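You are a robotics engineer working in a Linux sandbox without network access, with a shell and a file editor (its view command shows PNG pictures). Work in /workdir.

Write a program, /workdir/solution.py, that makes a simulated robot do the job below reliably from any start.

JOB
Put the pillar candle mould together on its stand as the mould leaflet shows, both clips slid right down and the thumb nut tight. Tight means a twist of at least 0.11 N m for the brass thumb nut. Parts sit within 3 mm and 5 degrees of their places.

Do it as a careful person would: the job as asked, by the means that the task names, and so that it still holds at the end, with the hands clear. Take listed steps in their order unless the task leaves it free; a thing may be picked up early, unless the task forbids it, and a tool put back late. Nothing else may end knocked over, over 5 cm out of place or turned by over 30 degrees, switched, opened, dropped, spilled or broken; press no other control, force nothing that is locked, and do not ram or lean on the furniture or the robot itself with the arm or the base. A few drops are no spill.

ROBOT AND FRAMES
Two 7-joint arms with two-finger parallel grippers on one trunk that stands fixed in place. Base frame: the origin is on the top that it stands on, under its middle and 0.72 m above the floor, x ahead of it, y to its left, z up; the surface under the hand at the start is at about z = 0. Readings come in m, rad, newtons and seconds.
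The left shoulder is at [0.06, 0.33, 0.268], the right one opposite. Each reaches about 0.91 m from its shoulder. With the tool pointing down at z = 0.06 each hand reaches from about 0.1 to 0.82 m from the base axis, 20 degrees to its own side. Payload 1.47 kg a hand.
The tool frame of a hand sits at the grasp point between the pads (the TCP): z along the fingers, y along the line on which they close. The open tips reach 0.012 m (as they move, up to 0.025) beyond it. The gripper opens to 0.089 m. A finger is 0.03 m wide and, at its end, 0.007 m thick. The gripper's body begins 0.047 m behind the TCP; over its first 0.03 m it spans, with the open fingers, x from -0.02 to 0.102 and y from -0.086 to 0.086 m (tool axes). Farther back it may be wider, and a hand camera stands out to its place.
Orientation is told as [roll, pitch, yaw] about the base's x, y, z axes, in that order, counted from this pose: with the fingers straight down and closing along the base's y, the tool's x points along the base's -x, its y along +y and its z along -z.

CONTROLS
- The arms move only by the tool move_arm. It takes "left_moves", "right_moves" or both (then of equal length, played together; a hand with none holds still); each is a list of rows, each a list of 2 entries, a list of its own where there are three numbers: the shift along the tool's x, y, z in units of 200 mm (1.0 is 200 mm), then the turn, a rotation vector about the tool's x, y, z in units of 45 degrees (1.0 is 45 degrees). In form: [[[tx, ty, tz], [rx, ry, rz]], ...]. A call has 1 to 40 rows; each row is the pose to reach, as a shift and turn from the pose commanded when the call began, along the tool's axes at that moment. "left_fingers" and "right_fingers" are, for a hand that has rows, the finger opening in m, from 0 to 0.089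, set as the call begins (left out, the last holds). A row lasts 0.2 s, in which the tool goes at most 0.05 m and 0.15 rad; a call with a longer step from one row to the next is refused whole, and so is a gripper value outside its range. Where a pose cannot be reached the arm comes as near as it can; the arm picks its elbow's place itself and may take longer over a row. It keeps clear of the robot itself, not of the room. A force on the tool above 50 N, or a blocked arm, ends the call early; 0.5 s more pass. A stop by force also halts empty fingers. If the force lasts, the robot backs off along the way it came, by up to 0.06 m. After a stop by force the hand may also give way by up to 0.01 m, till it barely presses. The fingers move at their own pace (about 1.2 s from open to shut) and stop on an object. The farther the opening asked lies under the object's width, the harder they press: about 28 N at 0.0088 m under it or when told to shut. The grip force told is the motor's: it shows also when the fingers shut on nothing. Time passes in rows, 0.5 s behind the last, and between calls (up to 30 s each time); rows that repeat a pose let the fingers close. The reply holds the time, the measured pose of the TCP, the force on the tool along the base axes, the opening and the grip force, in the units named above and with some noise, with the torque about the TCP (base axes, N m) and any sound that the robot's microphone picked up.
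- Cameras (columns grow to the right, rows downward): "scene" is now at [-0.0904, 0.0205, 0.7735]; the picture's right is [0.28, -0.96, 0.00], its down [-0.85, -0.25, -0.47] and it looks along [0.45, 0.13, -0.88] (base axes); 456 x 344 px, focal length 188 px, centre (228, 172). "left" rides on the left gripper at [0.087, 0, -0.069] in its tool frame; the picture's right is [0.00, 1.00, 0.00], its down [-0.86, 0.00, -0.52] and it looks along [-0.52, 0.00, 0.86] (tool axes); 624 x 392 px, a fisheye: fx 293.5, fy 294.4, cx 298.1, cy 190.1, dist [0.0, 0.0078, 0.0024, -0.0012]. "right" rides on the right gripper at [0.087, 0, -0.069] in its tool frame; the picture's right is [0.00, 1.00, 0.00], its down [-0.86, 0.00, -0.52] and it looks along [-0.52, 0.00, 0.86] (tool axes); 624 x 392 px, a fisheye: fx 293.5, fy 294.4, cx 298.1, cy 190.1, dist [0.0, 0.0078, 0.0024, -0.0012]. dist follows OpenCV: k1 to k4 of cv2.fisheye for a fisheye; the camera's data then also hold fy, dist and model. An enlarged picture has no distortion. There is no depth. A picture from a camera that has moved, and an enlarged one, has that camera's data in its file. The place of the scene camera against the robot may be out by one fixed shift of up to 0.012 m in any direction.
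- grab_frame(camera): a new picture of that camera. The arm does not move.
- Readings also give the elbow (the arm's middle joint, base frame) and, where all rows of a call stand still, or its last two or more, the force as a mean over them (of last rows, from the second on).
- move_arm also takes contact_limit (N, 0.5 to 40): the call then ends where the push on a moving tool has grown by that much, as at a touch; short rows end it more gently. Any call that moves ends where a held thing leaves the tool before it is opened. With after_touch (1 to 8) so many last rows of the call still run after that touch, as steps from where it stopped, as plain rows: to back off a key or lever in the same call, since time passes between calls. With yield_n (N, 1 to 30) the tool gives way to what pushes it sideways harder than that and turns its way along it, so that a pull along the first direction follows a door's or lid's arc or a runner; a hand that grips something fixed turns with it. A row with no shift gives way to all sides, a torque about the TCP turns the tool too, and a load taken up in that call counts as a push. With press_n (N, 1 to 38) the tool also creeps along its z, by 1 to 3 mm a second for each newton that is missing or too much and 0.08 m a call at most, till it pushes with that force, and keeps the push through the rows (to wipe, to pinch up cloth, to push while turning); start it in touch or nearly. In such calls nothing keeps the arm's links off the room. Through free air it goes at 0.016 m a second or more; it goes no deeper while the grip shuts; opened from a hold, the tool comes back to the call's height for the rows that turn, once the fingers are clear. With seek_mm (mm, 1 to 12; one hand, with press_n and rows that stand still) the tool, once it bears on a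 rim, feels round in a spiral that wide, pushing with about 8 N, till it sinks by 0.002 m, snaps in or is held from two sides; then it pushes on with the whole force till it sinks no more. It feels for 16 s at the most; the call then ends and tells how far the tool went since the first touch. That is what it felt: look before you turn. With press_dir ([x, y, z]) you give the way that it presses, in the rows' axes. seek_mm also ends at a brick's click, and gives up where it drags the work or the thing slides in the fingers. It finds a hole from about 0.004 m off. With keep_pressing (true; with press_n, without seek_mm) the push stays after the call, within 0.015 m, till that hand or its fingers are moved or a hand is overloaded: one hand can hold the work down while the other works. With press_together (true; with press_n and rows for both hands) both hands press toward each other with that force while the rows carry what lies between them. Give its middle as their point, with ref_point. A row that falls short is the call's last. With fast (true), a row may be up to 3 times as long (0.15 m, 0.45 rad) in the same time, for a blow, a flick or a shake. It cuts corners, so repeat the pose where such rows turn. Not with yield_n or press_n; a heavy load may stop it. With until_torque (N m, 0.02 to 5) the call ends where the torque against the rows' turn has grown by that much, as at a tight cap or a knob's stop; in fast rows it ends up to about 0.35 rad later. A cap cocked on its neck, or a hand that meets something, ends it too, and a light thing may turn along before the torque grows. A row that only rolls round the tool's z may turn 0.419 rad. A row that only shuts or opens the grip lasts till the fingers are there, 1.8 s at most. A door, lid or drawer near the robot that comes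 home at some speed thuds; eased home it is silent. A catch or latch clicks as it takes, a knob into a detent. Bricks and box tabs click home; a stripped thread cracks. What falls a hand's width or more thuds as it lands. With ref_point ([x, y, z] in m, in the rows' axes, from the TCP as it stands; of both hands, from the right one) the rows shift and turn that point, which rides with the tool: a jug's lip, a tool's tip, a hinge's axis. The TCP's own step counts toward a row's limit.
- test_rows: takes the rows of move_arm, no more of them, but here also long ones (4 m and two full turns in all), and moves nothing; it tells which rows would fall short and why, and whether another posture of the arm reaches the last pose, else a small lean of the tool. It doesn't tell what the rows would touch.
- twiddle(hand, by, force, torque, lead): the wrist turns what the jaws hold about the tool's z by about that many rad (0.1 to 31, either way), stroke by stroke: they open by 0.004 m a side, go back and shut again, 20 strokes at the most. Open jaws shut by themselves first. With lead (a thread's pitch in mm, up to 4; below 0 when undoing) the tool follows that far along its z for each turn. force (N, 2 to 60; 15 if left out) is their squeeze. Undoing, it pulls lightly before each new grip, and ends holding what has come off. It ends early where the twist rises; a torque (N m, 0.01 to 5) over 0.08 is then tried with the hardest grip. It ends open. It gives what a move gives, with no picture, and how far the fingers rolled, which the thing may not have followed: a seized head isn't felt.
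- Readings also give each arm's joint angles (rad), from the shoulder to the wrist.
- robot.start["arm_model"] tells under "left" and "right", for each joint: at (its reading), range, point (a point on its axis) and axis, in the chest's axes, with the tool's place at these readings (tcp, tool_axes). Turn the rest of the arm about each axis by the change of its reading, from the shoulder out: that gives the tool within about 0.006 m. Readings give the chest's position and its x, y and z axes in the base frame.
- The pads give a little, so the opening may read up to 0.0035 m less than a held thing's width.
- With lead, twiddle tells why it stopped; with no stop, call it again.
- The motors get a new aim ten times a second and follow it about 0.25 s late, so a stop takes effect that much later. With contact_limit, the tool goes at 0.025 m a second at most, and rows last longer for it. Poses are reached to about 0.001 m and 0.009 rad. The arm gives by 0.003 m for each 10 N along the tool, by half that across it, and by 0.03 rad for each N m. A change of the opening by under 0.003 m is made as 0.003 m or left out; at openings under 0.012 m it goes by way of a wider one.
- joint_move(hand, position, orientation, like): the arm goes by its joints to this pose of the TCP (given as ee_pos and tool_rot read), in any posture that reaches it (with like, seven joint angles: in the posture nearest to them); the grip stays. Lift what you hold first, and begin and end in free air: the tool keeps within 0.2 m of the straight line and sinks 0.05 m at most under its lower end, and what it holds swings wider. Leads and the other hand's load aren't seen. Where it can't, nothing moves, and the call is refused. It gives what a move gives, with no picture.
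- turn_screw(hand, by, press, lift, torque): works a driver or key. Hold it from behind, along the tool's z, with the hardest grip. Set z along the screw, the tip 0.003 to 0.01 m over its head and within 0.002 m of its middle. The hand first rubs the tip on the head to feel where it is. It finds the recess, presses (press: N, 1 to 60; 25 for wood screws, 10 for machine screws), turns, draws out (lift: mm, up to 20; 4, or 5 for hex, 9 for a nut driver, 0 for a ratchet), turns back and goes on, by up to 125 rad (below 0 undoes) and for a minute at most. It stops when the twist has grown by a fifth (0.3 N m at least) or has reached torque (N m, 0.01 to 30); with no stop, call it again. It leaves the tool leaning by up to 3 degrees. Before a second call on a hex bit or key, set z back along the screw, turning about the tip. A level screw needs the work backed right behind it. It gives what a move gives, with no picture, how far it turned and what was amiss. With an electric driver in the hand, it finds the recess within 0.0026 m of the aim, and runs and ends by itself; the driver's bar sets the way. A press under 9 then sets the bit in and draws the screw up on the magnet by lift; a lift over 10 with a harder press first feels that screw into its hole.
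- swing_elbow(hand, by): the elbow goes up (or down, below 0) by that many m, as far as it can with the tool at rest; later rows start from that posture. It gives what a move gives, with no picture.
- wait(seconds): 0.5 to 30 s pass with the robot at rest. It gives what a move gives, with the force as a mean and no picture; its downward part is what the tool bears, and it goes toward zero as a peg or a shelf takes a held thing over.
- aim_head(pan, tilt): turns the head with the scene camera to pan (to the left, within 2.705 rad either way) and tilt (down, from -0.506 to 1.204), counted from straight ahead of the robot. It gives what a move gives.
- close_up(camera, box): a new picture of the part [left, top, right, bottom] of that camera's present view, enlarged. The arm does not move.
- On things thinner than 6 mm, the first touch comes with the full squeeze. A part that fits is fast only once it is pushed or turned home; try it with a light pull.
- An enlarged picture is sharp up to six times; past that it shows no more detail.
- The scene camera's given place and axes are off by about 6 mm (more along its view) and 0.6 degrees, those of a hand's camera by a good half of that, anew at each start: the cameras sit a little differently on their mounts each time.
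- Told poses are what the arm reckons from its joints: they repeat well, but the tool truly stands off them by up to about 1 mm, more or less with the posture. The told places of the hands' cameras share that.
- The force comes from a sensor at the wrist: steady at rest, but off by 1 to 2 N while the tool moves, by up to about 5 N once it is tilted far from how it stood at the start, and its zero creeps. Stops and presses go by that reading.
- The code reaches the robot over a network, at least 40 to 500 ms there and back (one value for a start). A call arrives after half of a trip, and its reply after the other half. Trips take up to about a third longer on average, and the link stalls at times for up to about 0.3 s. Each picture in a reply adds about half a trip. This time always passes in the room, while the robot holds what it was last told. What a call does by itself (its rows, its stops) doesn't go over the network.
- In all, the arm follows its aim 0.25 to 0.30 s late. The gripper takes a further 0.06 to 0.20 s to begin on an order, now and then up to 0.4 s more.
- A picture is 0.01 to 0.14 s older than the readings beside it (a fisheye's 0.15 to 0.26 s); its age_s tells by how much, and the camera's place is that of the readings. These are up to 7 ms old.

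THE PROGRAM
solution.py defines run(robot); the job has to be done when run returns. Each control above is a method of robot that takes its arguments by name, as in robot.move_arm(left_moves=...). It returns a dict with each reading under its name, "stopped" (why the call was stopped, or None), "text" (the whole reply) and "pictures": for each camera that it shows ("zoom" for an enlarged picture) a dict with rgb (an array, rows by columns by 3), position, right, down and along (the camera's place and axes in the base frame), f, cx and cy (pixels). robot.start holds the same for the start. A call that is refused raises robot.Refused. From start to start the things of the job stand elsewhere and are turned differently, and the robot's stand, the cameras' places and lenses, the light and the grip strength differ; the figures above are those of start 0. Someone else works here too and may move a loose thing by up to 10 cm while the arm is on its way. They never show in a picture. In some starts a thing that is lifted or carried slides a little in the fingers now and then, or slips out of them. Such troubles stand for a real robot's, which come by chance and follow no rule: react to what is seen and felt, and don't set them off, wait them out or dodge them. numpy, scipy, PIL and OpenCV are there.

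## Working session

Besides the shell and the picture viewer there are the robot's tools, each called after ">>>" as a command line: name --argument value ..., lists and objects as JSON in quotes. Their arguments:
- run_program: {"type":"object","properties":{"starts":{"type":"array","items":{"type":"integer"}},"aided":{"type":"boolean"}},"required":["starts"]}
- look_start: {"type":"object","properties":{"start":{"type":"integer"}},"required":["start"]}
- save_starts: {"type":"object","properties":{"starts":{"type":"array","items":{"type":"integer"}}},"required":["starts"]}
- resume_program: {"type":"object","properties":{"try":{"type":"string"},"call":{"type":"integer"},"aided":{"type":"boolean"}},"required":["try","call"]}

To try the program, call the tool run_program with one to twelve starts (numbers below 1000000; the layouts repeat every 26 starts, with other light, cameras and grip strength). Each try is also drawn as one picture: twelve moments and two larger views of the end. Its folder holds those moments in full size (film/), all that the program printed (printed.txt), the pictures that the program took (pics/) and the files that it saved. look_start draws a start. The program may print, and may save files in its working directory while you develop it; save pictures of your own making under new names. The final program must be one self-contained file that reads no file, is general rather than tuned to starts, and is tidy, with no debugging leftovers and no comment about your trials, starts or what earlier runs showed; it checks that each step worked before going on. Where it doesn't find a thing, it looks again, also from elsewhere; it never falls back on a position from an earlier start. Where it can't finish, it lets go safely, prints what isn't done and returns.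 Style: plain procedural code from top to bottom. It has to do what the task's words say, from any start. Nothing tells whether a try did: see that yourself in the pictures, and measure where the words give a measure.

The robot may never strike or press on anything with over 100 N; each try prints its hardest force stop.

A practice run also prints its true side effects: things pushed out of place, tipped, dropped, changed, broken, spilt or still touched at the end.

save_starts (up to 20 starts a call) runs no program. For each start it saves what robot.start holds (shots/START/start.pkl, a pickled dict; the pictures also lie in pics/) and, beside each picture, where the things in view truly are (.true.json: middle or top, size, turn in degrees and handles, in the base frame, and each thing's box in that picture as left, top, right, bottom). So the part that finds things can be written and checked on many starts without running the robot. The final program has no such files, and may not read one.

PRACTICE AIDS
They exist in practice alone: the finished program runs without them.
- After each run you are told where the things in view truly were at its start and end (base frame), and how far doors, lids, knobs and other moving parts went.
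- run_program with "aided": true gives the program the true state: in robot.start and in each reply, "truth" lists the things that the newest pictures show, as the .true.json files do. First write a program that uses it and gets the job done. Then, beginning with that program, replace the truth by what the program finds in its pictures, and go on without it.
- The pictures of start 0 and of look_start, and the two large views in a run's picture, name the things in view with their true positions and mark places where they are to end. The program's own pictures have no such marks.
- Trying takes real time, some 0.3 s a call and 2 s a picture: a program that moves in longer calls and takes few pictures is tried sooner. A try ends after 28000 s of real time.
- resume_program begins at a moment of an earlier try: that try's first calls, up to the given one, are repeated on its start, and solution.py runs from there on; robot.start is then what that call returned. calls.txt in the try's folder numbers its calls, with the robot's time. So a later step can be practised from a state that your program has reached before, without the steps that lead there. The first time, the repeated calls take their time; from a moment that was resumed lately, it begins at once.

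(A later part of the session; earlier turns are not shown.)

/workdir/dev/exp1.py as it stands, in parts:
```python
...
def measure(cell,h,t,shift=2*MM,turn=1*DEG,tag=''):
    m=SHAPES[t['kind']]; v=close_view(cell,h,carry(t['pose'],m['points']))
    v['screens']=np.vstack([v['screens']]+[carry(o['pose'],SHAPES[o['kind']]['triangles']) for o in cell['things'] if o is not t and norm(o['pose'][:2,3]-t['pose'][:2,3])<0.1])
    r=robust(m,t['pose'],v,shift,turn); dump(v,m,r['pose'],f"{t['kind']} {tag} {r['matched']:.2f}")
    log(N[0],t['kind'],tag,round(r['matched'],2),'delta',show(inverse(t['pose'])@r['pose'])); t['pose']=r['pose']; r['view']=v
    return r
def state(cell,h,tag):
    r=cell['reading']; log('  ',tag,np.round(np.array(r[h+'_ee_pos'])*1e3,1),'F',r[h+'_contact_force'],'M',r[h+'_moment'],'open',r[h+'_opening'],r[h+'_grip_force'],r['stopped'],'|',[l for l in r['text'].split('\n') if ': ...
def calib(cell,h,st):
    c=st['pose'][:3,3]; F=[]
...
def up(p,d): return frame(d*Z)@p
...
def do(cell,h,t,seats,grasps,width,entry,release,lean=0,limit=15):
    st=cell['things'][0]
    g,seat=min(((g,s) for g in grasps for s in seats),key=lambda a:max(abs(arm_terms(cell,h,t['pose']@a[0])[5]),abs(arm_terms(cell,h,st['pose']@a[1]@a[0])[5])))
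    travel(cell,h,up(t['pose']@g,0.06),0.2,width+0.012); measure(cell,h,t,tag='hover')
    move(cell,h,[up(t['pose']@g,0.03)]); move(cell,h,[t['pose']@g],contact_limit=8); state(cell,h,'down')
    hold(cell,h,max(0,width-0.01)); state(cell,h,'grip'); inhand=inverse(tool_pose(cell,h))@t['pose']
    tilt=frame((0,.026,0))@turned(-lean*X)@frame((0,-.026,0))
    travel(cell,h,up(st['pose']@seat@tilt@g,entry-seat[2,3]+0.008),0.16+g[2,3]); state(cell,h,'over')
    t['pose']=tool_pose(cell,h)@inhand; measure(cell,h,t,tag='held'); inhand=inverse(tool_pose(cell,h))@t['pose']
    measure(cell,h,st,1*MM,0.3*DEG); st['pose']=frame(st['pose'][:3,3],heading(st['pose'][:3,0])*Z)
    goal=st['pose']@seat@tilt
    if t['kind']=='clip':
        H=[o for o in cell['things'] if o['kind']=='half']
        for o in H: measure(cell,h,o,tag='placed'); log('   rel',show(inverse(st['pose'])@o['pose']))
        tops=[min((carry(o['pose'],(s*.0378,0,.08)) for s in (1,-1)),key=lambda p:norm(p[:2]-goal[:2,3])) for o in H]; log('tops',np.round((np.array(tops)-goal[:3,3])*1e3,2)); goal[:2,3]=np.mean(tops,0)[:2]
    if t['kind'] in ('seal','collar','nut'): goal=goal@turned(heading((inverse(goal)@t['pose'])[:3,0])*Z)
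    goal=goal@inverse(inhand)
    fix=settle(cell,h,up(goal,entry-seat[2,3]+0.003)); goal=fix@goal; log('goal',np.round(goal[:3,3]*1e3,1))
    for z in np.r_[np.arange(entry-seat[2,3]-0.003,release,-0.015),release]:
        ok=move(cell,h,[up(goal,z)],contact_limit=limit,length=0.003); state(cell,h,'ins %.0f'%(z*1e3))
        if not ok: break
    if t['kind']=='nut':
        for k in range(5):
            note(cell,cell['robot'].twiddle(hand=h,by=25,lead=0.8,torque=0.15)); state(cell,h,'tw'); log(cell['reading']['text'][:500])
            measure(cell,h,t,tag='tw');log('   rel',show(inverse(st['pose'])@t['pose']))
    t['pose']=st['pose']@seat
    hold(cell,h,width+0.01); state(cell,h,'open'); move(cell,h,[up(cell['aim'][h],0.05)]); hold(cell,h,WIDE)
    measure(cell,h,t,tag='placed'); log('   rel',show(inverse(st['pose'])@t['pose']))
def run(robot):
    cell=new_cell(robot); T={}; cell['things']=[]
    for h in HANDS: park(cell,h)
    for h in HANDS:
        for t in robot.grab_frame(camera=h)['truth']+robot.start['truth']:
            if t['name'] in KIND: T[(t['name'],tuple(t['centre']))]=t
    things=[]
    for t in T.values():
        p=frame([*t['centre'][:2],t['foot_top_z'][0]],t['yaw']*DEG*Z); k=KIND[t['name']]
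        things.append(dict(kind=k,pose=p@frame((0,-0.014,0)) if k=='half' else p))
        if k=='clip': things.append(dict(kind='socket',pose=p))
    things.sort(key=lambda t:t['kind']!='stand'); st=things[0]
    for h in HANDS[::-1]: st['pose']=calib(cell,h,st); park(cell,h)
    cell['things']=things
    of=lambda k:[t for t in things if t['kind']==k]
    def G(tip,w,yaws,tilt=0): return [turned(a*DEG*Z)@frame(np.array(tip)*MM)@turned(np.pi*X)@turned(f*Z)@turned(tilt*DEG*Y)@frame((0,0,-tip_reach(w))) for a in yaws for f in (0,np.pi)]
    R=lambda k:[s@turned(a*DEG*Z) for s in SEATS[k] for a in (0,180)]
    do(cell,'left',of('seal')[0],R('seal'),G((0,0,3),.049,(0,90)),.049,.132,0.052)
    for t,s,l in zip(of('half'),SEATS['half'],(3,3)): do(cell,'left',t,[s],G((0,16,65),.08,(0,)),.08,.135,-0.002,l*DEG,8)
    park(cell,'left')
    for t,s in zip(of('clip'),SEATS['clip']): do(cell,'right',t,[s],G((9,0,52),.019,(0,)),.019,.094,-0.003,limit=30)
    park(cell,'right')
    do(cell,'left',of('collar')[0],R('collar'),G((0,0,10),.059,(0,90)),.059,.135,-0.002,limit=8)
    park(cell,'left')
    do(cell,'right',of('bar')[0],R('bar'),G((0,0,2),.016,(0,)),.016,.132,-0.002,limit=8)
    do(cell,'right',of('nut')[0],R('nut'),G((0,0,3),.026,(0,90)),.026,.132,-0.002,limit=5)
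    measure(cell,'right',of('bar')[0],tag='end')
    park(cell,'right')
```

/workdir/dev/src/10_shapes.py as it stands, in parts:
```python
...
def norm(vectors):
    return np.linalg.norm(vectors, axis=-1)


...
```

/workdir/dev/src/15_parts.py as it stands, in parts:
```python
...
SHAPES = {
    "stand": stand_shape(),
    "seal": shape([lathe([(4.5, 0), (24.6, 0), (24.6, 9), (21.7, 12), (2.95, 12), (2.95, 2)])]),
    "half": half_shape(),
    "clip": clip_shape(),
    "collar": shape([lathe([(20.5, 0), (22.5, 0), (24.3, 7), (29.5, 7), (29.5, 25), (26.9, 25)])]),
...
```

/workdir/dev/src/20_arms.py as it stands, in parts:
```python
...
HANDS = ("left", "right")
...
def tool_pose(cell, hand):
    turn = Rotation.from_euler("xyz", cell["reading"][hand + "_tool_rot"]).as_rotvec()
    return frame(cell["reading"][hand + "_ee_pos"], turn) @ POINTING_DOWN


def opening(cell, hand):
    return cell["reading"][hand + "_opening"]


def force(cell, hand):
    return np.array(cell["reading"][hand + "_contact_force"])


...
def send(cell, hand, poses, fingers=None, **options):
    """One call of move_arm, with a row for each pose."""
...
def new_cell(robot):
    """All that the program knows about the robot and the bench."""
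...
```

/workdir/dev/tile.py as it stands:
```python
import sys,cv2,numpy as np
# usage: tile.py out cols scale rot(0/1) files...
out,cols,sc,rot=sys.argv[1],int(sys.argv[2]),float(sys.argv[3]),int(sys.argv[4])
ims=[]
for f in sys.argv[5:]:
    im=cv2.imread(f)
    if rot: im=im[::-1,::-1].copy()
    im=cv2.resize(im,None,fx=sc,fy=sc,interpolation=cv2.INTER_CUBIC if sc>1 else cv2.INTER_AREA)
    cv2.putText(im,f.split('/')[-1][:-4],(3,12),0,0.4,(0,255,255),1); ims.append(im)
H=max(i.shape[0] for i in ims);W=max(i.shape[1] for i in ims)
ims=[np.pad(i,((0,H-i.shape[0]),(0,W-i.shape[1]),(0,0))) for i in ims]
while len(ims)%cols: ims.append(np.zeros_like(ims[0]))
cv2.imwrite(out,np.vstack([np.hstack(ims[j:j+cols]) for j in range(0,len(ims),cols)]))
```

```bash
cd /workdir && cut -c1-220 runs/011_start16/log.txt
```

```text
1 stand  0.86 delta [-0.59  2.45 -0.25] rpy [ 0.49  0.14 -0.09]
2 stand  0.9 delta [ 2.46  0.7  -1.14] rpy [ 0.08 -0.37 -0.08]
3 stand  0.86 delta [ 0.72 -2.53  0.35] rpy [-0.48 -0.18 -0.01]
4 stand  0.87 delta [-2.62 -1.96 -0.25] rpy [-0.36  0.43 -0.03]
calib [   -0.      0.2    -1.      8.3    -0.8    -1.2   234.8   -39.5     0.1 -1570.9]
5 stand  0.85 delta [-3.06  3.04 -0.66] rpy [0.23 0.06 0.01]
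6 stand  0.84 delta [2.3  3.72 1.73] rpy [ 0.09 -0.18 -0.04]
7 stand  0.85 delta [ 3.54 -1.21 -1.75] rpy [-0.22 -0.03  0.12]
8 stand  0.82 delta [-0.26 -4.79  0.17] rpy [-0.27  0.27 -0.01]
calib [    0.6     3.1     1.6    -3.1    -2.4    -2.7   234.8   -39.5     0.1 -1569.4]
9 seal hover 0.98 delta [ 1.14 -0.06 -1.18] rpy [-0.03  0.13  0.89]
   down [300.  199.7  30.3] F [-0.4, 0.2, 0.4] M [-0.04, -0.06, -0.01] open 0.0608 0.2 None | ["left joints allow a turn about the tool's z of: [3.491, -3.84]"]
   grip [300.  199.7  30.7] F [0.0, 0.0, 0.7] M [-0.01, -0.03, -0.01] open 0.0471 26.5 None | ["left joints allow a turn about the tool's z of: [3.491, -3.84]"]
   over [234.6 -39.4 165.8] F [0.1, -0.1, 0.0] M [0.03, 0.02, 0.0] open 0.0471 26.4 None | ["left joints allow a turn about the tool's z of: [2.618, -4.189]"]
10 seal held 0.63 delta [ 1.25  0.22 -1.17] rpy [-0.9  -1.28 -0.68]
11 stand  0.88 delta [ 0.23  0.2  -0.06] rpy [-0.03 -0.1  -0.01]
goal [235.2 -40.5  41.1]
   ins 115 [234.6 -40.6 156.3] F [-0.2, 0.3, -0.4] M [-0.06, -0.02, -0.01] open 0.0471 26.4 None | ["left joints allow a turn about the tool's z of: [2.443, -3.665]"]
   ins 100 [235.3 -42.9 148.3] F [-2.8, 1.9, 12.2] M [0.04, 0.03, 0.01] open 0.0468 25.4 None | ["left joints allow a turn about the tool's z of: [2.443, -4.189]"]
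   open [235.3 -42.9 148.2] F [-0.4, 0.0, 0.2] M [-0.01, -0.05, 0.0] open 0.0589 0.0 None | ["left joints allow a turn about the tool's z of: [2.443, -4.189]"]
12 seal placed 0.19 delta [-5.45  3.49  2.08] rpy [ 2.23 -1.57  2.59]
   rel [ 5.45 -3.49 16.08] rpy [   2.23   -1.57 -177.41]
13 half hover 0.92 delta [-0.25  0.34  0.1 ] rpy [0.13 0.16 0.25]
   down [240.  340.5  86.8] F [-0.1, 0.0, 0.0] M [-0.01, -0.01, -0.02] open 0.0887 0.0 None | ["left joints allow a turn about the tool's z of: [4.014, -2.618]"]
   grip [240.  340.6  86.8] F [0.1, 0.2, 0.0] M [-0.04, 0.02, -0.02] open 0.0701 0.1 None | ["left joints allow a turn about the tool's z of: [4.014, -2.618]"]
   over [255.8 -40.2 224.1] F [-0.3, -0.1, -0.1] M [0.02, -0.05, -0.01] open 0.0701 0.0 None | ["left joints allow a turn about the tool's z of: [2.618, -3.491]"]
14 half held 0.12 delta [ 2.43  6.17 -0.25] rpy [ 2.95 -0.94 -0.52]
15 stand  0.78 delta [-0.12  0.12  0.28] rpy [-0.03  0.21 -0.02]
goal [253.5 -38.8  95.1]
   ins 118 [253.7 -38.7 213.1] F [-0.2, 0.2, -0.1] M [-0.04, -0.03, -0.01] open 0.0701 0.1 None | ["left joints allow a turn about the tool's z of: [3.316, -3.491]"]
   ins 103 [253.3 -38.8 198.3] F [-0.3, -0.1, 0.1] M [0.0, -0.03, -0.01] open 0.0701 0.0 None | ["left joints allow a turn about the tool's z of: [3.316, -3.491]"]
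   ins 88 [253.9 -39.1 183.1] F [-0.2, -0.1, 0.2] M [0.0, -0.03, -0.02] open 0.0701 0.1 None | ["left joints allow a turn about the tool's z of: [2.443, -3.491]"]
   ins 73 [253.6 -39.  168. ] F [-0.2, -0.1, 0.2] M [0.01, -0.02, -0.02] open 0.0701 0.1 None | ["left joints allow a turn about the tool's z of: [2.443, -3.491]"]
   ins 58 [251.4 -39.  153.5] F [-5.0, 0.6, 2.9] M [0.04, 0.15, -0.02] open 0.0713 3.2 None | ["left joints allow a turn about the tool's z of: [2.443, -3.491]"]
   ins 43 [252.3 -38.2 136.9] F [-5.9, 1.4, 0.4] M [-0.01, -0.02, -0.05] open 0.0707 2.4 None | ["left joints allow a turn about the tool's z of: [2.443, -3.491]"]
   ins 28 [256.8 -39.1 123.9] F [-0.2, 0.3, -0.1] M [-0.05, -0.02, 0.01] open 0.0701 0.1 None | ["left joints allow a turn about the tool's z of: [2.443, -3.665]"]
   ins 13 [253.9 -38.9 108.1] F [-0.1, 0.1, 0.2] M [-0.03, -0.02, 0.0] open 0.0701 0.0 None | ["left joints allow a turn about the tool's z of: [2.443, -3.665]"]
   ins -2 [254.1 -38.9  92.8] F [-0.4, 0.2, 0.1] M [-0.03, -0.05, -0.01] open 0.0701 0.0 None | ["left joints allow a turn about the tool's z of: [2.443, -3.665]"]
   ins -2 [254.1 -39.   93.1] F [-0.2, 0.1, 0.0] M [-0.02, -0.02, -0.01] open 0.0701 0.0 None | ["left joints allow a turn about the tool's z of: [2.443, -3.665]"]
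   open [254.1 -39.   93.1] F [-0.4, -0.1, 0.2] M [0.0, -0.05, -0.01] open 0.0887 0.1 None | ["left joints allow a turn about the tool's z of: [2.443, -3.665]"]
16 half placed 0.15 delta [ 5.56  6.14 -3.59] rpy [-0.72 -1.36 -2.96]
   rel [ 5.56  6.14 10.41] rpy [-0.72 -1.36 -2.96]
17 half hover 0.93 delta [-0.49 -0.12 -0.33] rpy [-0.03 -0.05  0.25]
   down [326.1 338.7  86. ] F [-0.3, 0.4, 0.0] M [-0.06, -0.04, 0.0] open 0.0887 0.1 None | ["left joints allow a turn about the tool's z of: [5.061, -2.793]"]
   grip [326.1 338.7  86. ] F [-0.3, 0.1, 0.1] M [-0.02, -0.04, 0.0] open 0.0701 0.1 None | ["left joints allow a turn about the tool's z of: [5.061, -2.793]"]
   over [214.9 -40.  224.7] F [-0.1, 0.1, 0.2] M [-0.03, -0.01, -0.01] open 0.0701 0.1 None | ["left joints allow a turn about the tool's z of: [3.491, -3.491]"]
18 half held 0.23 delta [-0.52  5.58 -1.22] rpy [ 2.1  -2.18  0.28]
19 stand  0.5 delta [-0.12 -0.02 -0.45] rpy [-0.02  0.29 -0.07]
goal [217.2 -35.8  95.3]
   ins 118 [216.9 -35.7 213.9] F [-0.4, 0.2, 0.2] M [-0.03, -0.05, 0.0] open 0.0701 0.0 None | ["left joints allow a turn about the tool's z of: [3.491, -3.491]"]
   ins 103 [217.5 -35.6 199. ] F [-0.1, 0.1, 0.1] M [-0.03, -0.03, -0.01] open 0.0701 0.0 None | ["left joints allow a turn about the tool's z of: [3.491, -3.491]"]
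   ins 88 [217.3 -35.8 183.4] F [0.0, 0.2, -0.2] M [-0.03, 0.0, -0.01] open 0.0701 0.0 None | ["left joints allow a turn about the tool's z of: [3.491, -3.491]"]
   ins 73 [217.2 -36.1 168.5] F [-0.2, 0.1, 0.2] M [-0.02, -0.04, 0.0] open 0.0701 0.1 None | ["left joints allow a turn about the tool's z of: [3.491, -3.316]"]
   ins 58 [217.1 -36.  153.3] F [-0.2, 0.3, 0.0] M [-0.04, -0.03, -0.01] open 0.0701 0.1 None | ["left joints allow a turn about the tool's z of: [3.491, -3.316]"]
   ins 43 [216.9 -35.4 138.2] F [0.0, 0.0, 0.0] M [0.0, 0.0, -0.02] open 0.0701 0.1 None | ["left joints allow a turn about the tool's z of: [3.491, -3.316]"]
   ins 28 [217.2 -35.8 123.6] F [-0.2, 0.1, -0.1] M [-0.01, -0.03, -0.01] open 0.0701 0.0 None | ["left joints allow a turn about the tool's z of: [2.793, -3.316]"]
   ins 13 [216.9 -35.6 108.7] F [-0.2, 0.3, 0.2] M [-0.04, -0.03, -0.02] open 0.0701 0.0 None | ["left joints allow a turn about the tool's z of: [2.793, -3.316]"]
   ins -2 [217.2 -36.   93.8] F [0.1, 0.2, 0.1] M [-0.05, 0.01, 0.0] open 0.0701 0.0 None | ["left joints allow a turn about the tool's z of: [2.793, -3.316]"]
   ins -2 [217.2 -36.   93.8] F [0.1, 0.4, 0.2] M [-0.07, 0.01, -0.01] open 0.0701 0.0 None | ["left joints allow a turn about the tool's z of: [2.793, -3.316]"]
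   open [217.2 -36.   93.8] F [0.0, 0.2, 0.1] M [-0.04, 0.0, -0.01] open 0.0887 0.1 None | ["left joints allow a turn about the tool's z of: [2.793, -3.316]"]
20 half placed 0.22 delta [-5.66 -0.63  1.75] rpy [-1.94 -0.56 -1.92]
   rel [ 5.66  0.63 15.75] rpy [ -1.94  -0.56 178.08]
21 clip hover 0.87 delta [-0.39  0.05  0.31] rpy [ 0.07 -0.04  0.37]
   down [ 297.7 -252.3   83.5] F [-0.2, 0.4, 0.2] M [-0.06, -0.02, 0.0] open 0.0307 0.0 None | ["right joints allow a turn about the tool's z of: [5.061, -2.443]"]
   grip [ 297.7 -252.3   83.5] F [-0.2, 0.2, 0.3] M [-0.04, -0.02, 0.0] open 0.0189 28.2 None | ["right joints allow a turn about the tool's z of: [5.061, -2.443]"]
   over [234.8 -86.6 178.3] F [-0.1, 0.4, -0.2] M [-0.07, -0.01, 0.0] open 0.0189 28.1 None | ["right joints allow a turn about the tool's z of: [4.538, -3.491]"]
22 clip held 0.8 delta [ 0.51  0.06 -0.18] rpy [ 0.5  -0.03  0.06]
23 stand  0.88 delta [ 0.08 -0.16  0.28] rpy [ 0.01  0.07 -0.02]
24 half placed 0.2 delta [2.84 1.32 1.3 ] rpy [ 0.29  1.94 -2.21]
   rel [ 8.46  7.53 11.93] rpy [-0.38  0.56 -5.11]
25 half placed 0.22 delta [-4.1   2.68 -0.33] rpy [-0.34  2.69  0.41]
   rel [ 9.58 -2.01 15.01] rpy [ -2.28   2.14 178.41]
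tops [[ 4.61 -9.14 69.55]
 [-6.15 -6.46 74.31]]
goal [234.5 -93.4  99.7]
   ins 69 [234.7 -93.2 168.8] F [0.0, 0.2, 0.1] M [-0.03, 0.01, 0.0] open 0.0189 27.5 None | ["right joints allow a turn about the tool's z of: [4.538, -3.316]"]
   ins 54 [234.7 -93.5 153.8] F [-0.2, 0.4, 0.0] M [-0.05, -0.02, 0.0] open 0.0189 27.4 None | ["right joints allow a turn about the tool's z of: [4.538, -3.316]"]
   ins 39 [234.3 -93.7 138.1] F [0.0, 0.3, 0.1] M [-0.05, 0.01, 0.0] open 0.0189 28.0 None | ["right joints allow a turn about the tool's z of: [4.538, -3.316]"]
   ins 24 [234.5 -93.2 123.2] F [-0.1, 0.1, -0.1] M [-0.02, 0.0, 0.0] open 0.0189 27.4 None | ["right joints allow a turn about the tool's z of: [4.538, -3.316]"]
   ins 9 [235.1 -93.  111.1] F [-0.4, -1.5, 5.1] M [-0.14, 0.05, 0.03] open 0.0189 27.2 None | ["right joints allow a turn about the tool's z of: [4.538, -3.142]"]
   ins -3 [235.2 -92.6  96.9] F [1.9, -0.9, 4.9] M [-0.07, -0.21, -0.02] open 0.0189 27.8 None | ["right joints allow a turn about the tool's z of: [4.538, -3.142]"]
   open [235.  -92.7  96.9] F [-0.1, 0.1, 0.1] M [-0.01, -0.01, 0.0] open 0.0291 0.0 None | ["right joints allow a turn about the tool's z of: [4.538, -3.142]"]
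26 clip placed 0.17 delta [ 5.07 -1.9   6.32] rpy [-0.62 -2.03  0.34]
   rel [42.87 -1.9  28.32] rpy [-0.62 -2.03  0.34]
27 clip hover 0.87 delta [-2.22 -0.08 -0.46] rpy [ 0.32  1.   -0.1 ]
   down [ 288.8 -187.3   81.9] F [-0.1, 0.2, -0.1] M [-0.03, -0.01, 0.0] open 0.0304 0.0 None | ["right joints allow a turn about the tool's z of: [1.745, -5.76]"]
   grip [ 288.8 -187.3   81.9] F [-0.1, 0.2, 0.1] M [-0.01, -0.03, 0.0] open 0.0189 25.6 None | ["right joints allow a turn about the tool's z of: [1.745, -5.76]"]
   over [234.5   7.1 178.4] F [0.0, 0.1, -0.4] M [-0.01, -0.01, 0.01] open 0.0189 25.7 None | ["right joints allow a turn about the tool's z of: [4.363, -2.618]"]
28 clip held 0.79 delta [ 2.31 -0.29  1.07] rpy [-0.46 -0.29  0.14]
29 stand  0.89 delta [-0.11 -0.39 -0.57] rpy [-0.09  0.23 -0.15]
30 half placed 0.18 delta [-4.33  9.07 -4.2 ] rpy [ 0.93 -1.2  -1.62]
   rel [ 4.98 17.32  8.28] rpy [ 0.54 -0.65 -6.57]
31 half placed 0.21 delta [ 3.47  2.01 -2.8 ] rpy [ 2.04 -2.   -3.11]
   rel [ 6.29 -3.4  12.57] rpy [ -0.35   0.02 175.53]
tops [[20.99 -4.31 65.84]
 [-0.96 -6.33 70.56]]
goal [244.7  -0.9  97.7]
   ins 69 [245.5  -1.2 167.6] F [-0.3, 0.3, 0.0] M [-0.04, -0.03, 0.0] open 0.0189 25.6 None | ["right joints allow a turn about the tool's z of: [4.363, -2.443]"]
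   ins 54 [245.5  -1.2 151.8] F [-0.1, 0.3, 0.0] M [-0.04, -0.01, 0.01] open 0.0189 25.2 None | ["right joints allow a turn about the tool's z of: [4.363, -2.443]"]
   ins 39 [245.2  -1.4 137.2] F [-0.1, 0.0, -0.3] M [0.0, -0.01, 0.0] open 0.0189 25.8 None | ["right joints allow a turn about the tool's z of: [4.363, -2.443]"]
   ins 24 [245.   -1.1 121.9] F [-0.2, 0.0, -0.2] M [0.01, -0.02, 0.0] open 0.0189 25.9 None | ["right joints allow a turn about the tool's z of: [4.363, -2.443]"]
   ins 9 [245.1  -1.1 107.8] F [-0.2, 0.1, -0.1] M [0.0, -0.02, 0.0] open 0.0189 25.4 None | ["right joints allow a turn about the tool's z of: [3.665, -2.443]"]
   ins -3 [245.4  -0.4  97.6] F [-1.0, -0.8, 4.6] M [-0.15, 0.01, -0.01] open 0.0189 25.3 None | ["right joints allow a turn about the tool's z of: [3.665, -2.443]"]
   open [245.4  -0.4  97.6] F [-0.3, 0.1, 0.1] M [-0.01, -0.04, 0.01] open 0.0295 0.1 None | ["right joints allow a turn about the tool's z of: [3.665, -2.443]"]
32 clip placed 0.23 delta [4.26 3.75 0.15] rpy [-1.46 -1.68 -2.3 ]
   rel [-42.06  -3.75  22.15] rpy [ -1.46  -1.68 177.7 ]
33 collar hover 0.96 delta [-0.77  0.57 -0.34] rpy [ 0.25  0.01 -0.34]
   down [196.7 246.7  67.9] F [-0.2, 0.0, -0.1] M [0.0, -0.02, 0.0] open 0.0707 0.1 None | ['left hand out of reach, approached as far as the arm can: row 1 (row 1: joint 2, 4 at its end (1 is at the shoulder); short by 
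   grip [196.7 246.7  67.8] F [-0.3, 0.0, -0.1] M [-0.01, -0.04, 0.0] open 0.0487 0.1 None | ["left joints allow a turn about the tool's z of: [2.793, -2.094]"]
   over [234.8 -40.2 172.2] F [-0.3, 0.3, 0.1] M [-0.05, -0.05, -0.01] open 0.0487 0.0 None | ["left joints allow a turn about the tool's z of: [3.491, -3.316]"]
34 collar held 0.05 delta [ 4.44  2.78 -0.68] rpy [ 0.64  0.43 -1.12]
35 stand  0.86 delta [-0.21  0.1   0.56] rpy [-0.01  0.14  0.05]
goal [233.1 -36.9 149.8]
   ins 45 [233.1 -36.5 194.9] F [-0.4, 0.1, 0.1] M [-0.02, -0.05, 0.0] open 0.0487 0.0 None | ["left joints allow a turn about the tool's z of: [3.491, -3.316]"]
   ins 30 [233.4 -36.6 179.9] F [-0.1, 0.4, 0.1] M [-0.07, -0.01, -0.01] open 0.0487 0.0 None | ["left joints allow a turn about the tool's z of: [3.491, -3.316]"]
   ins 15 [232.7 -36.6 165.1] F [-0.3, 0.2, -0.1] M [-0.03, -0.03, 0.0] open 0.0487 0.0 None | ["left joints allow a turn about the tool's z of: [3.491, -3.316]"]
   ins 0 [233.  -36.8 149.7] F [-0.1, 0.3, -0.1] M [-0.04, -0.01, -0.01] open 0.0487 0.0 None | ["left joints allow a turn about the tool's z of: [3.491, -3.316]"]
   ins -2 [232.9 -36.9 147.6] F [-0.1, 0.2, 0.0] M [-0.03, -0.01, 0.0] open 0.0487 0.0 None | ["left joints allow a turn about the tool's z of: [3.491, -3.316]"]
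   open [232.9 -37.  147.6] F [-0.2, 0.2, 0.0] M [-0.04, -0.03, 0.0] open 0.0688 0.0 None | ["left joints allow a turn about the tool's z of: [3.491, -3.316]"]
36 collar placed 0.05 delta [-2.82  6.22  1.23] rpy [1.81 1.85 2.54]
   rel [-2.82  6.22 88.23] rpy [1.81 1.85 2.54]
37 bar hover 0.99 delta [-0.24 -0.27 -0.02] rpy [0.03 0.22 0.36]
   down [ 182.5 -219.5   62.5] F [0.0, 0.4, -0.1] M [-0.05, 0.01, 0.0] open 0.0276 0.0 None | ['right hand out of reach, approached as far as the arm can: row 1 (row 1: joint 2, 4 at its end (1 is at the shoulder); short
   grip [ 182.5 -219.5   62.5] F [-0.1, 0.3, -0.1] M [-0.03, -0.01, 0.0] open 0.0053 0.0 None | ["right joints allow a turn about the tool's z of: [2.269, -2.618]"]
   over [235.2 -38.6 166.1] F [-0.2, 0.4, -0.1] M [-0.05, -0.03, 0.0] open 0.0053 0.0 None | ["right joints allow a turn about the tool's z of: [3.316, -3.491]"]
38 bar held 0.41 delta [-6.46 -6.25  0.98] rpy [1.44 3.71 0.98]
39 stand  0.9 delta [ 0.22  0.12 -0.23] rpy [ 0.03  0.05 -0.09]
goal [241.6 -42.8 167.7]
   ins 17 [241.8 -41.9 184.2] F [-0.1, 0.2, 0.0] M [-0.03, -0.01, 0.0] open 0.0053 0.0 None | ["right joints allow a turn about the tool's z of: [3.316, -3.665]"]
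   ins 2 [242.3 -42.  169.4] F [-0.1, 0.3, -0.2] M [-0.04, -0.02, 0.0] open 0.0053 0.0 None | ["right joints allow a turn about the tool's z of: [3.316, -3.665]"]
   ins -2 [242.4 -42.3 165.5] F [-0.3, 0.3, -0.1] M [-0.04, -0.05, 0.01] open 0.0053 0.0 None | ["right joints allow a turn about the tool's z of: [3.316, -3.491]"]
   open [242.4 -42.3 165.4] F [-0.2, 0.3, -0.2] M [-0.05, -0.02, 0.01] open 0.0264 0.0 None | ["right joints allow a turn about the tool's z of: [3.316, -3.491]"]
40 bar placed 0.23 delta [1.36 6.44 5.6 ] rpy [-3.46 -2.39 -0.86]
   rel [  1.36   6.44 117.6 ] rpy [-3.46 -2.39 -0.86]
41 nut hover 0.77 delta [0.3  1.18 5.69] rpy [14.83 -9.6  -1.1 ]
   down [ 217.6 -377.4   31.5] F [0.1, 0.6, 3.5] M [-0.2, -0.04, 0.01] open 0.0375 0.1 None | ["right joints allow a turn about the tool's z of: [3.84, -1.571]"]
   grip [ 217.8 -377.7   31. ] F [0.6, -0.5, 3.5] M [-0.13, -0.01, 0.01] open 0.026 26.3 None | ["right joints allow a turn about the tool's z of: [3.84, -1.571]"]
   over [234.9 -39.  167.6] F [-0.3, 0.3, -0.6] M [-0.05, -0.04, 0.0] open 0.026 26.4 None | ["right joints allow a turn about the tool's z of: [3.491, -3.491]"]
42 nut held 0.96 delta [-0.21 -0.21  0.2 ] rpy [ 0.86  0.24 -0.24]
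43 stand  0.9 delta [-0.06 -0.19  0.14] rpy [0.03 0.57 0.11]
goal [234.3 -39.5 150.8]
   ins 7 [234.7 -38.7 157. ] F [-0.2, 0.6, -0.4] M [-0.09, -0.03, 0.0] open 0.026 26.5 None | ["right joints allow a turn about the tool's z of: [3.491, -3.491]"]
   ins -2 [234.2 -38.9 155.4] F [-0.3, 0.1, 0.2] M [-0.06, 0.07, 0.0] open 0.026 26.4 stopped in row 3 (right hand): the force on the tool changed by as much as was asked; the commanded pose now lies on the row's line, a
   tw [234.5 -39.5 152.4] F [-0.5, 0.6, -0.3] M [-0.09, -0.07, 0.0] open 0.0397 0.0 None | []
time_s: 432.9
left_ee_pos: [0.3301, 0.3301, 0.33]
left_tool_rot: [0.003, 0.264, -3.141]
left_contact_force: [-0.1, 0.3, -0.1]
left_mean force: [-0.15, 0.25, -0.13]
left_moment: [-0.04, -0.01, -0.01]
left_opening: 0.0887
left_grip_force: 0.1
left_joint angles: [0.002, -0.967, -0.003, 2.557, 0.0, 1.288, 0.0]
left_elbow: [-0.1512, 0.3311, 0.4781]
right_ee_pos: [0.2345, -0.0395, 0.1524]
right_tool_rot: [-0.007, 0.002, 1.56]
right_contact_force: [-0.5, 0.6, -0.3]
right_mean force: [-0.38, 0.78, -0.85
44 nut tw 0.95 delta [ -0.42  -0.26 -14.43] rpy [-0.93 -0.39 -0.03]
   rel [  0.66   0.13 124.61] rpy [  0.     0.03 179.8 ]
   tw [234.2 -39.8 150.4] F [-0.8, 0.9, -0.5] M [-0.13, -0.12, 0.01] open 0.0397 0.1 None | []
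time_s: 495.1
left_ee_pos: [0.3301, 0.3301, 0.33]
left_tool_rot: [0.003, 0.264, -3.141]
left_contact_force: [0.0, 0.0, 0.1]
left_mean force: [-0.08, 0.13, -0.04]
left_moment: [0.0, 0.0, 0.0]
left_opening: 0.0887
left_grip_force: 0.1
left_joint angles: [0.002, -0.967, -0.003, 2.557, 0.0, 1.288, 0.0]
left_elbow: [-0.1512, 0.3311, 0.4781]
right_ee_pos: [0.2342, -0.0398, 0.1504]
right_tool_rot: [-0.007, 0.009, 0.676]
right_contact_force: [-0.8, 0.9, -0.5]
right_mean force: [-0.84, 0.7, -0.55]
right_
45 nut tw 0.95 delta [ 0.07  0.12 -2.25] rpy [ 0.05 -0.14  1.39]
   rel [  0.59   0.01 122.36] rpy [   0.05   -0.12 -178.81]
   tw [235.  -39.7 150. ] F [-0.8, 0.6, -0.4] M [-0.08, -0.11, 0.01] open 0.0384 0.1 the twist at the wrist rose to the torque asked for | []
time_s: 520.3
left_ee_pos: [0.3301, 0.3301, 0.33]
left_tool_rot: [0.003, 0.264, -3.141]
left_contact_force: [-0.2, 0.3, 0.1]
left_mean force: [-0.12, 0.19, 0.07]
left_moment: [-0.04, -0.02, -0.01]
left_opening: 0.0887
left_grip_force: 0.0
left_joint angles: [0.002, -0.967, -0.003, 2.557, 0.0, 1.288, 0.0]
left_elbow: [-0.1512, 0.3311, 0.4781]
right_ee_pos: [0.235, -0.0397, 0.15]
right_tool_rot: [0.01, 0.014, 2.368]
right_contact_force: [-0.8, 0.6, -0.4]
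right_mean force: [-0.61, 0.55, -0.39]
righ
46 nut tw 0.95 delta [ 0.09 -0.35 -0.55] rpy [-0.1   0.17 -2.07]
   rel [  0.49   0.37 121.82] rpy [ -0.04   0.05 179.12]
   tw [235.  -39.8 149.8] F [-0.8, 0.5, -0.4] M [-0.07, -0.11, 0.01] open 0.0384 0.0 the twist at the wrist rose to the torque asked for | []
time_s: 533.4
left_ee_pos: [0.3301, 0.3301, 0.33]
left_tool_rot: [0.003, 0.264, -3.141]
left_contact_force: [-0.1, 0.3, 0.0]
left_mean force: [-0.11, 0.14, 0.03]
left_moment: [-0.04, 0.0, -0.01]
left_opening: 0.0887
left_grip_force: 0.0
left_joint angles: [0.002, -0.967, -0.003, 2.557, 0.0, 1.288, 0.0]
left_elbow: [-0.1512, 0.3311, 0.4781]
right_ee_pos: [0.235, -0.0398, 0.1498]
right_tool_rot: [0.009, 0.014, 2.349]
right_contact_force: [-0.8, 0.5, -0.4]
right_mean force: [-0.75, 0.5, -0.46]
righ
47 nut tw 0.94 delta [0.27 0.07 0.16] rpy [-0.01 -0.05 -0.79]
   rel [  0.22   0.3  121.98] rpy [ -0.05   0.   178.34]
   tw [234.9 -39.7 149.6] F [-0.8, 0.4, -0.8] M [-0.05, -0.11, 0.01] open 0.0384 0.1 the twist at the wrist rose to the torque asked for | []
time_s: 546.5
left_ee_pos: [0.3301, 0.3301, 0.33]
left_tool_rot: [0.003, 0.264, -3.141]
left_contact_force: [-0.1, 0.1, 0.3]
left_mean force: [-0.1, 0.11, 0.01]
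left_moment: [-0.01, 0.0, 0.0]
left_opening: 0.0887
left_grip_force: 0.0
left_joint angles: [0.002, -0.967, -0.003, 2.557, 0.0, 1.288, 0.0]
left_elbow: [-0.1512, 0.3311, 0.4781]
right_ee_pos: [0.2349, -0.0397, 0.1496]
right_tool_rot: [0.007, 0.016, 2.34]
right_contact_force: [-0.8, 0.4, -0.8]
right_mean force: [-0.79, 0.42, -0.81]
right_
48 nut tw 0.95 delta [-0.1   0.03 -0.03] rpy [ 0.   -0.02 -2.19]
   rel [  0.33   0.27 121.94] rpy [ -0.05  -0.03 176.15]
   open [234.9 -39.7 149.5] F [-0.9, 0.5, -0.8] M [-0.06, -0.13, 0.01] open 0.0357 0.1 None | ["right joints allow a turn about the tool's z of: [2.094, -5.061]"]
49 nut placed 0.91 delta [-0.42 -0.55  0.27] rpy [ 0.1  -0.08  1.48]
   rel [  0.42   0.55 122.27] rpy [   0.1    -0.08 -178.52]
50 bar end 0.18 delta [ 2.4  -4.8  -6.25] rpy [ 0.74 -1.37  2.83]
```

```bash
cd /workdir && python3 dev/tile.py dev/a.png 3 0.8 0 runs/011_start16/m{009,010,011,012,022,042}.png; grep -n "right_" runs/011_start16/printed.txt | head -3; grep -n -E "twiddle" runs/011_start16/calls.txt
```

```text
188:188 432.9 s twiddle
190:190 495.1 s twiddle
192:192 520.3 s twiddle
194:194 533.4 s twiddle
196:196 546.5 s twiddle
```

View /workdir/dev/a.png

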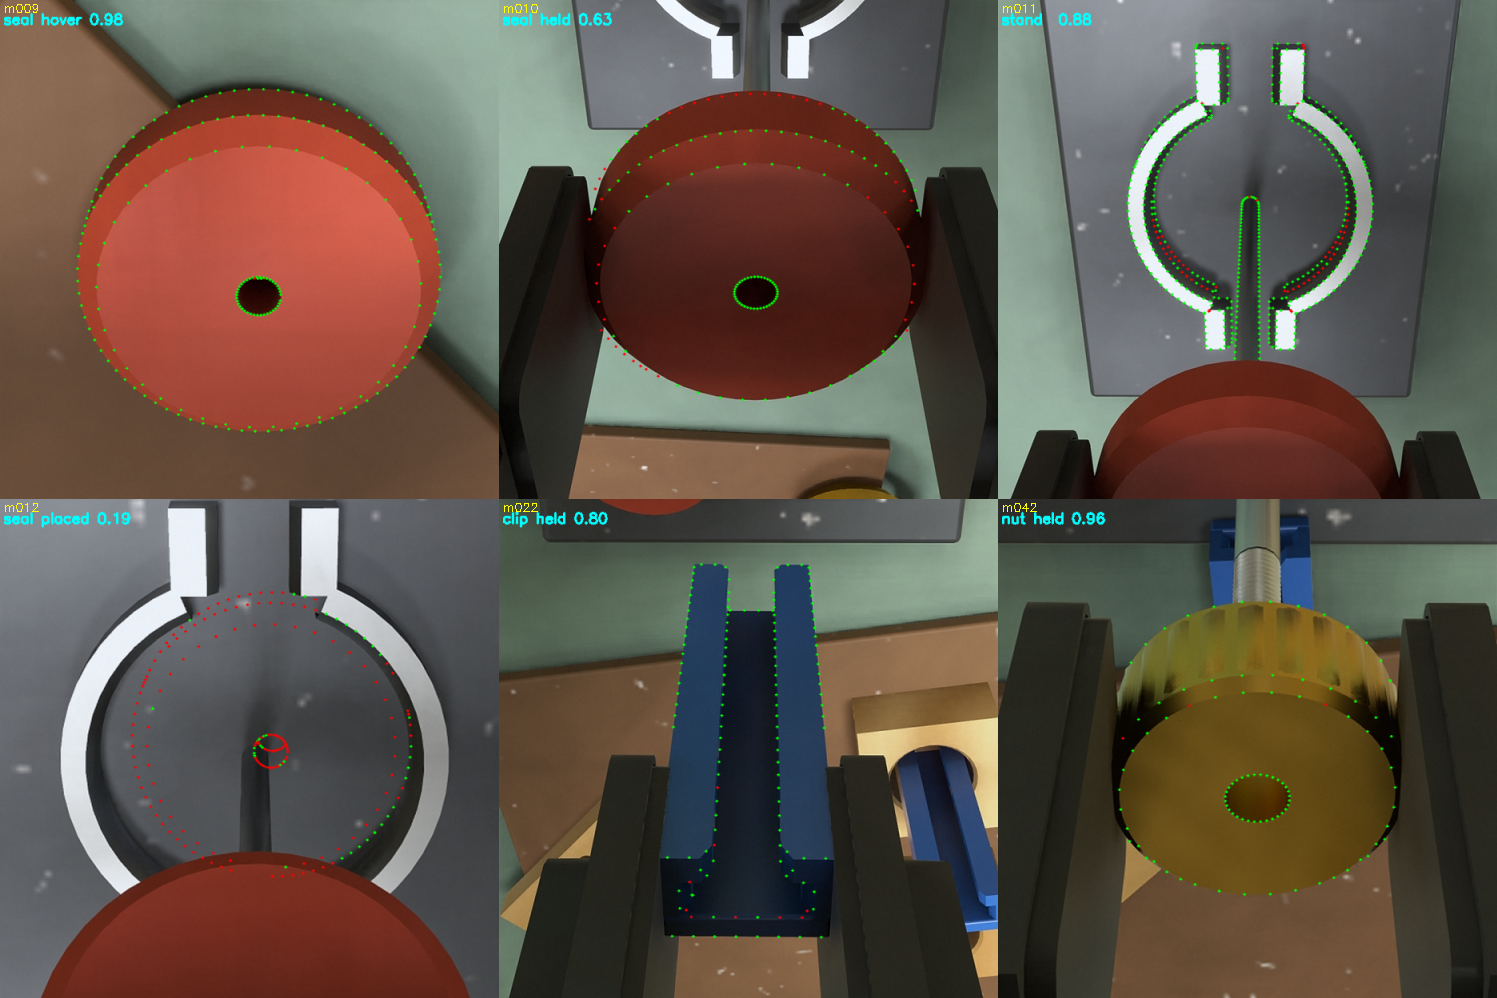

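```bash
cd /workdir && sed -i 's/(4.5, 0), (24.6, 0), (24.6, 9), (21.7, 12)/(4.5, 0), (24.4, 0), (24.4, 9), (21.5, 12)/' dev/src/15_parts.py && python3 - <<'E'
s=open('dev/exp1.py').read()
s=s.replace("G((0,16,65),.08,(0,))","G((0,16,65),.08,(90,))")
s=s.replace(",r['stopped'],'|',[l for l in r['text'].split('\\n') if ':' not in l[:25] or 'sound' in l])",",str(r['stopped'])[:40],[l[:150] for l in r['text'].split('\\n') if (':' not in l[:25] or 'sound' in l) and 'joints allow' not in l])")
s=s.replace("m=SHAPES[t['kind']]; v=close","m=SHAPES[t['kind']]\n    if t['kind']=='seal' and tag=='held':\n        a=t['pose'][:3,:3].T@tool_pose(cell,h)[:3,1]; S=np.eye(3)-(1-opening(cell,h)/.0488)*np.outer(a,a); m=dict(m,points=m['points']@S,triangles=m['triangles']@S)\n    v=close")
s=s.replace("state(cell,h,'ins %.0f'%(z*1e3))","(norm(force(cell,h))>1 or z==release) and state(cell,h,'ins %.0f'%(z*1e3))").replace("; state(cell,h,'over')","").replace("; state(cell,h,'down')","").replace("; state(cell,h,'open')","")
s=s.replace("G((0,0,10),.059,(0,90)),.059","G((0,0,13),.059,(0,),-15)[:1],.059")
s=s[:s.index("    do(cell,'left',of('collar')")]
open('dev/exp1.py','w').write(s)
E
cat dev/src/10_shapes.py dev/src/15_parts.py dev/src/20_arms.py dev/src/30_edges.py dev/exp1.py > solution.py
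```

```text
(no output)
```

>>> run_program --starts '[16]' --aided true

```text
start 16: the program crashed; ended at 159 s after 76 calls; force stops 0; side effects: none; picture: runs/012_start16/film.png
truly, at the start (base frame, m): red rubber seal middle [0.301, 0.199, 0.012], turned 133.0 degrees; mould half middle [0.24, 0.338, 0.046], turned 5.0 degrees; blue mould clip middle [0.297, -0.244, 0.041], turned -82.0 degrees; mould half middle [0.324, 0.339, 0.046], turned -115.0 degrees; blue mould clip middle [0.288, -0.18, 0.041], turned -82.0 degrees; yellow pouring collar middle [0.195, 0.247, 0.019], turned -25.0 degrees; centring bar middle [0.183, -0.22, 0.011], turned -131.0 degrees; brass thumb nut middle [0.217, -0.37, 0.01], turned 39.0 degrees; mould leaflet middle [0.536, -0.348, 0.133], turned -90.0 degrees; mould clip board middle [0.248, -0.252, 0.012], turned -82.0 degrees; mould stand middle [0.235, -0.04, 0.066], turned -90.0 degrees
truly, at the end (base frame, m): red rubber seal middle [0.235, -0.04, 0.128], turned 91.0 degrees; mould half middle [0.24, 0.338, 0.046], turned 5.0 degrees; blue mould clip middle [0.297, -0.244, 0.041], turned -82.0 degrees; mould half middle [0.332, 0.349, 0.046], turned -115.0 degrees; blue mould clip middle [0.288, -0.18, 0.041], turned -82.0 degrees; yellow pouring collar middle [0.195, 0.247, 0.019], turned -25.0 degrees; centring bar middle [0.183, -0.22, 0.011], turned -131.0 degrees; brass thumb nut middle [0.217, -0.37, 0.01], turned 39.0 degrees; mould shell board middle [0.272, 0.3, 0.003], turned -94.0 degrees; drilled craft stick middle [0.32, 0.498, 0.015], turned -90.0 degrees; sticky-footed wick middle [0.2, 0.501, 0.037], turned 0.0 degrees; drilled craft stick middle [0.32, 0.546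, 0.015], turned -90.0 degrees; sticky-footed wick middle [0.2, 0.547, 0.037], turned 0.0 degrees; stick board middle [0.32, 0.57, 0.007], turned -90.0 degrees; drilled craft stick middle [0.32, 0.594, 0.015], turned -90.0 degrees; wick plate middle [0.2, 0.57, 0.002], turned -90.0 degrees
Traceback (most recent call last):
  File "solution.py", line 632, in run
    for t,s,l in zip(of('half'),SEATS['half'],(3,3)): do(cell,'left',t,[s],G((0,16,65),.08,(90,)),.08,.135,-0.002,l*DEG,8)
                                                      ~~^^^^^^^^^^^^^^^^^^^^^^^^^^^^^^^^^^^^^^^^^^^^^^^^^^^^^^^^^^^^^^^^^^
  File "solution.py", line 595, in do
    measure(cell,h,st,1*MM,0.3*DEG); st['pose']=frame(st['pose'][:3,3],heading(st['pose'][:3,0])*Z)
    ~~~~~~~^^^^^^^^^^^^^^^^^^^^^^^^
  File "solution.py", line 569, in measure
    v['screens']=np.vstack([v['screens']]+[carry(o['pose'],SHAPES[o['kind']]['triangles']) for o in cell['things'] if o is not t and norm(o['pose'][:2,3]-t['pose'][:2,3])<0.1])
                            ~^^^^^^^^^^^
TypeError: 'NoneType' object is not subscriptable
```

```bash
cd /workdir && cut -c1-220 runs/012_start16/log.txt | tail -n +11
```

```text
9 seal hover 0.98 delta [ 0.64  0.35 -0.05] rpy [-0.06  0.04 -0.04]
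   grip [299.8 199.7  31.8] F [-0.1, 0.3, 0.5] M [-0.04, 0.0, -0.01] open 0.0471 26.2 None []
10 seal held 0.94 delta [ 0.2  -0.02 -0.62] rpy [-0.08 -0.33 -1.91]
11 stand  0.87 delta [ 0.2  -0.04 -0.14] rpy [-0.04 -0.07 -0.03]
goal [235.  -39.1  40.4]
   ins 115 [235.2 -39.5 155.7] F [0.9, -0.7, 1.0] M [0.01, -0.09, 0.0] open 0.0471 26.2 None []
   ins 100 [235.  -39.4 147.8] F [1.2, -1.4, -4.3] M [-0.03, 0.0, -0.01] open 0.0468 25.9 stopped in row 6 (left hand): the force  ["stopped in row 6 (left hand): the force on the tool changed by as much as was asked; th
12 seal placed 0.18 delta [-6.12 -2.66  8.23] rpy [-3.82 -0.31  1.92]
   rel [ 6.12  2.66 22.23] rpy [  -3.82   -0.31 -178.08]
13 half hover 0.89 delta [-0.33  0.3   0.09] rpy [-0.1  -0.02  0.4 ]
   grip [224.4 323.2 115.3] F [-0.1, 0.1, 0.1] M [-0.02, -0.02, 0.01] open 0.0701 0.1 None []
14 half held 0.06 delta [ 3.01 -5.68 -4.31] rpy [ 0.83 -6.76  4.03]
15 stand  0.92 delta [-0.05 -0.23 -0.26] rpy [-0.31  0.    0.01]
goal [249.6 -34.4 129.3]
   ins -2 [249.8 -34.3 127.3] F [-0.1, -0.1, 0.0] M [0.01, 0.0, -0.01] open 0.0701 0.1 None []
16 half placed 0.13 delta [0.24 8.13 0.5 ] rpy [ 4.41 -1.16  0.5 ]
   rel [ 0.24  8.13 14.5 ] rpy [ 4.41 -1.16  0.5 ]
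17 half hover 0.89 delta [-0.54 -0.    0.33] rpy [-0.1   0.06  0.13]
   grip [320.9 360.4 104. ] F [-3.7, -1.5, 16.0] M [-0.28, 0.17, 0.08] open 0.0688 8.3 None []
18 half held 0.14 delta [-3.42  0.96 -4.17] rpy [ 0.29 -1.26 -3.54]
```

```bash
cd /workdir && sed -n 27,45p runs/012_start16/calls.txt; sed -i 's/G((0,16,65),.08,(90,))/G((16,0,65),.08,(90,))/' dev/exp1.py; cat > dev/exp2.py <<'E'
def run(robot):
    robot.start['pictures']={h:robot.grab_frame(camera=h)['pictures'][h] for h in HANDS}
    cell=new_cell(robot); h='left'; print([k for k in robot.start if 'left' not in k and 'right' not in k])
    p=cell['aim'][h].copy(); state(cell,h,'start')
    for k in range(1,26):
        send(cell,h,[up(p,-k*0.001)]*3); cell['aim'][h]=up(p,-k*0.001); state(cell,h,str(k))
        if abs(force(cell,h)[2])>38: break
    robot.grab_frame(camera=h)
E
cat dev/src/10_shapes.py dev/src/15_parts.py dev/src/20_arms.py dev/src/30_edges.py dev/exp1.py dev/exp2.py > solution.py
```

```text
27 68.5 s move_arm
28 70.1 s move_arm
29 75.2 s joint_move
30 76.2 s move_arm
31 80.0 s move_arm
32 80.1 s close_up
33 81.8 s move_arm
34 83.8 s move_arm
35 86.2 s move_arm
36 89.5 s move_arm
37 89.6 s close_up
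38 90.4 s close_up
39 92.4 s move_arm
40 93.6 s move_arm
41 95.5 s move_arm
42 98.0 s move_arm
43 99.2 s move_arm
44 101.6 s move_arm
45 101.7 s close_up
```

>>> resume_program --try "012_start16" --call 40

```text
start 16: the program ran to its end; ended at 125 s after 28 calls; force stops 0; side effects: mould seal is still touched; picture: runs/013_start16/film.png
truly, at the start (base frame, m): red rubber seal middle [0.301, 0.199, 0.012], turned 133.0 degrees; mould half middle [0.24, 0.338, 0.046], turned 5.0 degrees; blue mould clip middle [0.297, -0.244, 0.041], turned -82.0 degrees; mould half middle [0.324, 0.339, 0.046], turned -115.0 degrees; blue mould clip middle [0.288, -0.18, 0.041], turned -82.0 degrees; yellow pouring collar middle [0.195, 0.247, 0.019], turned -25.0 degrees; centring bar middle [0.183, -0.22, 0.011], turned -131.0 degrees; brass thumb nut middle [0.217, -0.37, 0.01], turned 39.0 degrees; mould leaflet middle [0.536, -0.348, 0.133], turned -90.0 degrees; mould clip board middle [0.248, -0.252, 0.012], turned -82.0 degrees; mould stand middle [0.235, -0.04, 0.066], turned -90.0 degrees
truly, at the end (base frame, m): red rubber seal middle [0.235, -0.041, 0.121], turned 91.0 degrees; mould half middle [0.24, 0.338, 0.046], turned 5.0 degrees; blue mould clip middle [0.297, -0.244, 0.041], turned -82.0 degrees; mould half middle [0.324, 0.34, 0.046], turned -115.0 degrees; blue mould clip middle [0.288, -0.18, 0.041], turned -82.0 degrees; yellow pouring collar middle [0.195, 0.247, 0.019], turned -25.0 degrees; centring bar middle [0.183, -0.22, 0.011], turned -131.0 degrees; brass thumb nut middle [0.217, -0.37, 0.01], turned 39.0 degrees; mould stand middle [0.235, -0.04, 0.066], turned -90.0 degrees; mould clip board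 middle [0.248, -0.252, 0.012], turned -82.0 degrees; mould leaflet middle [0.536, -0.348, 0.133], turned -90.0 degrees; mould shell board middle [0.271, 0.3, 0.003], turned -94.0 degrees
['stopped', 'text', 'time_s', 'chest position', 'chest axes', 'pictures', 'arm_model']
```

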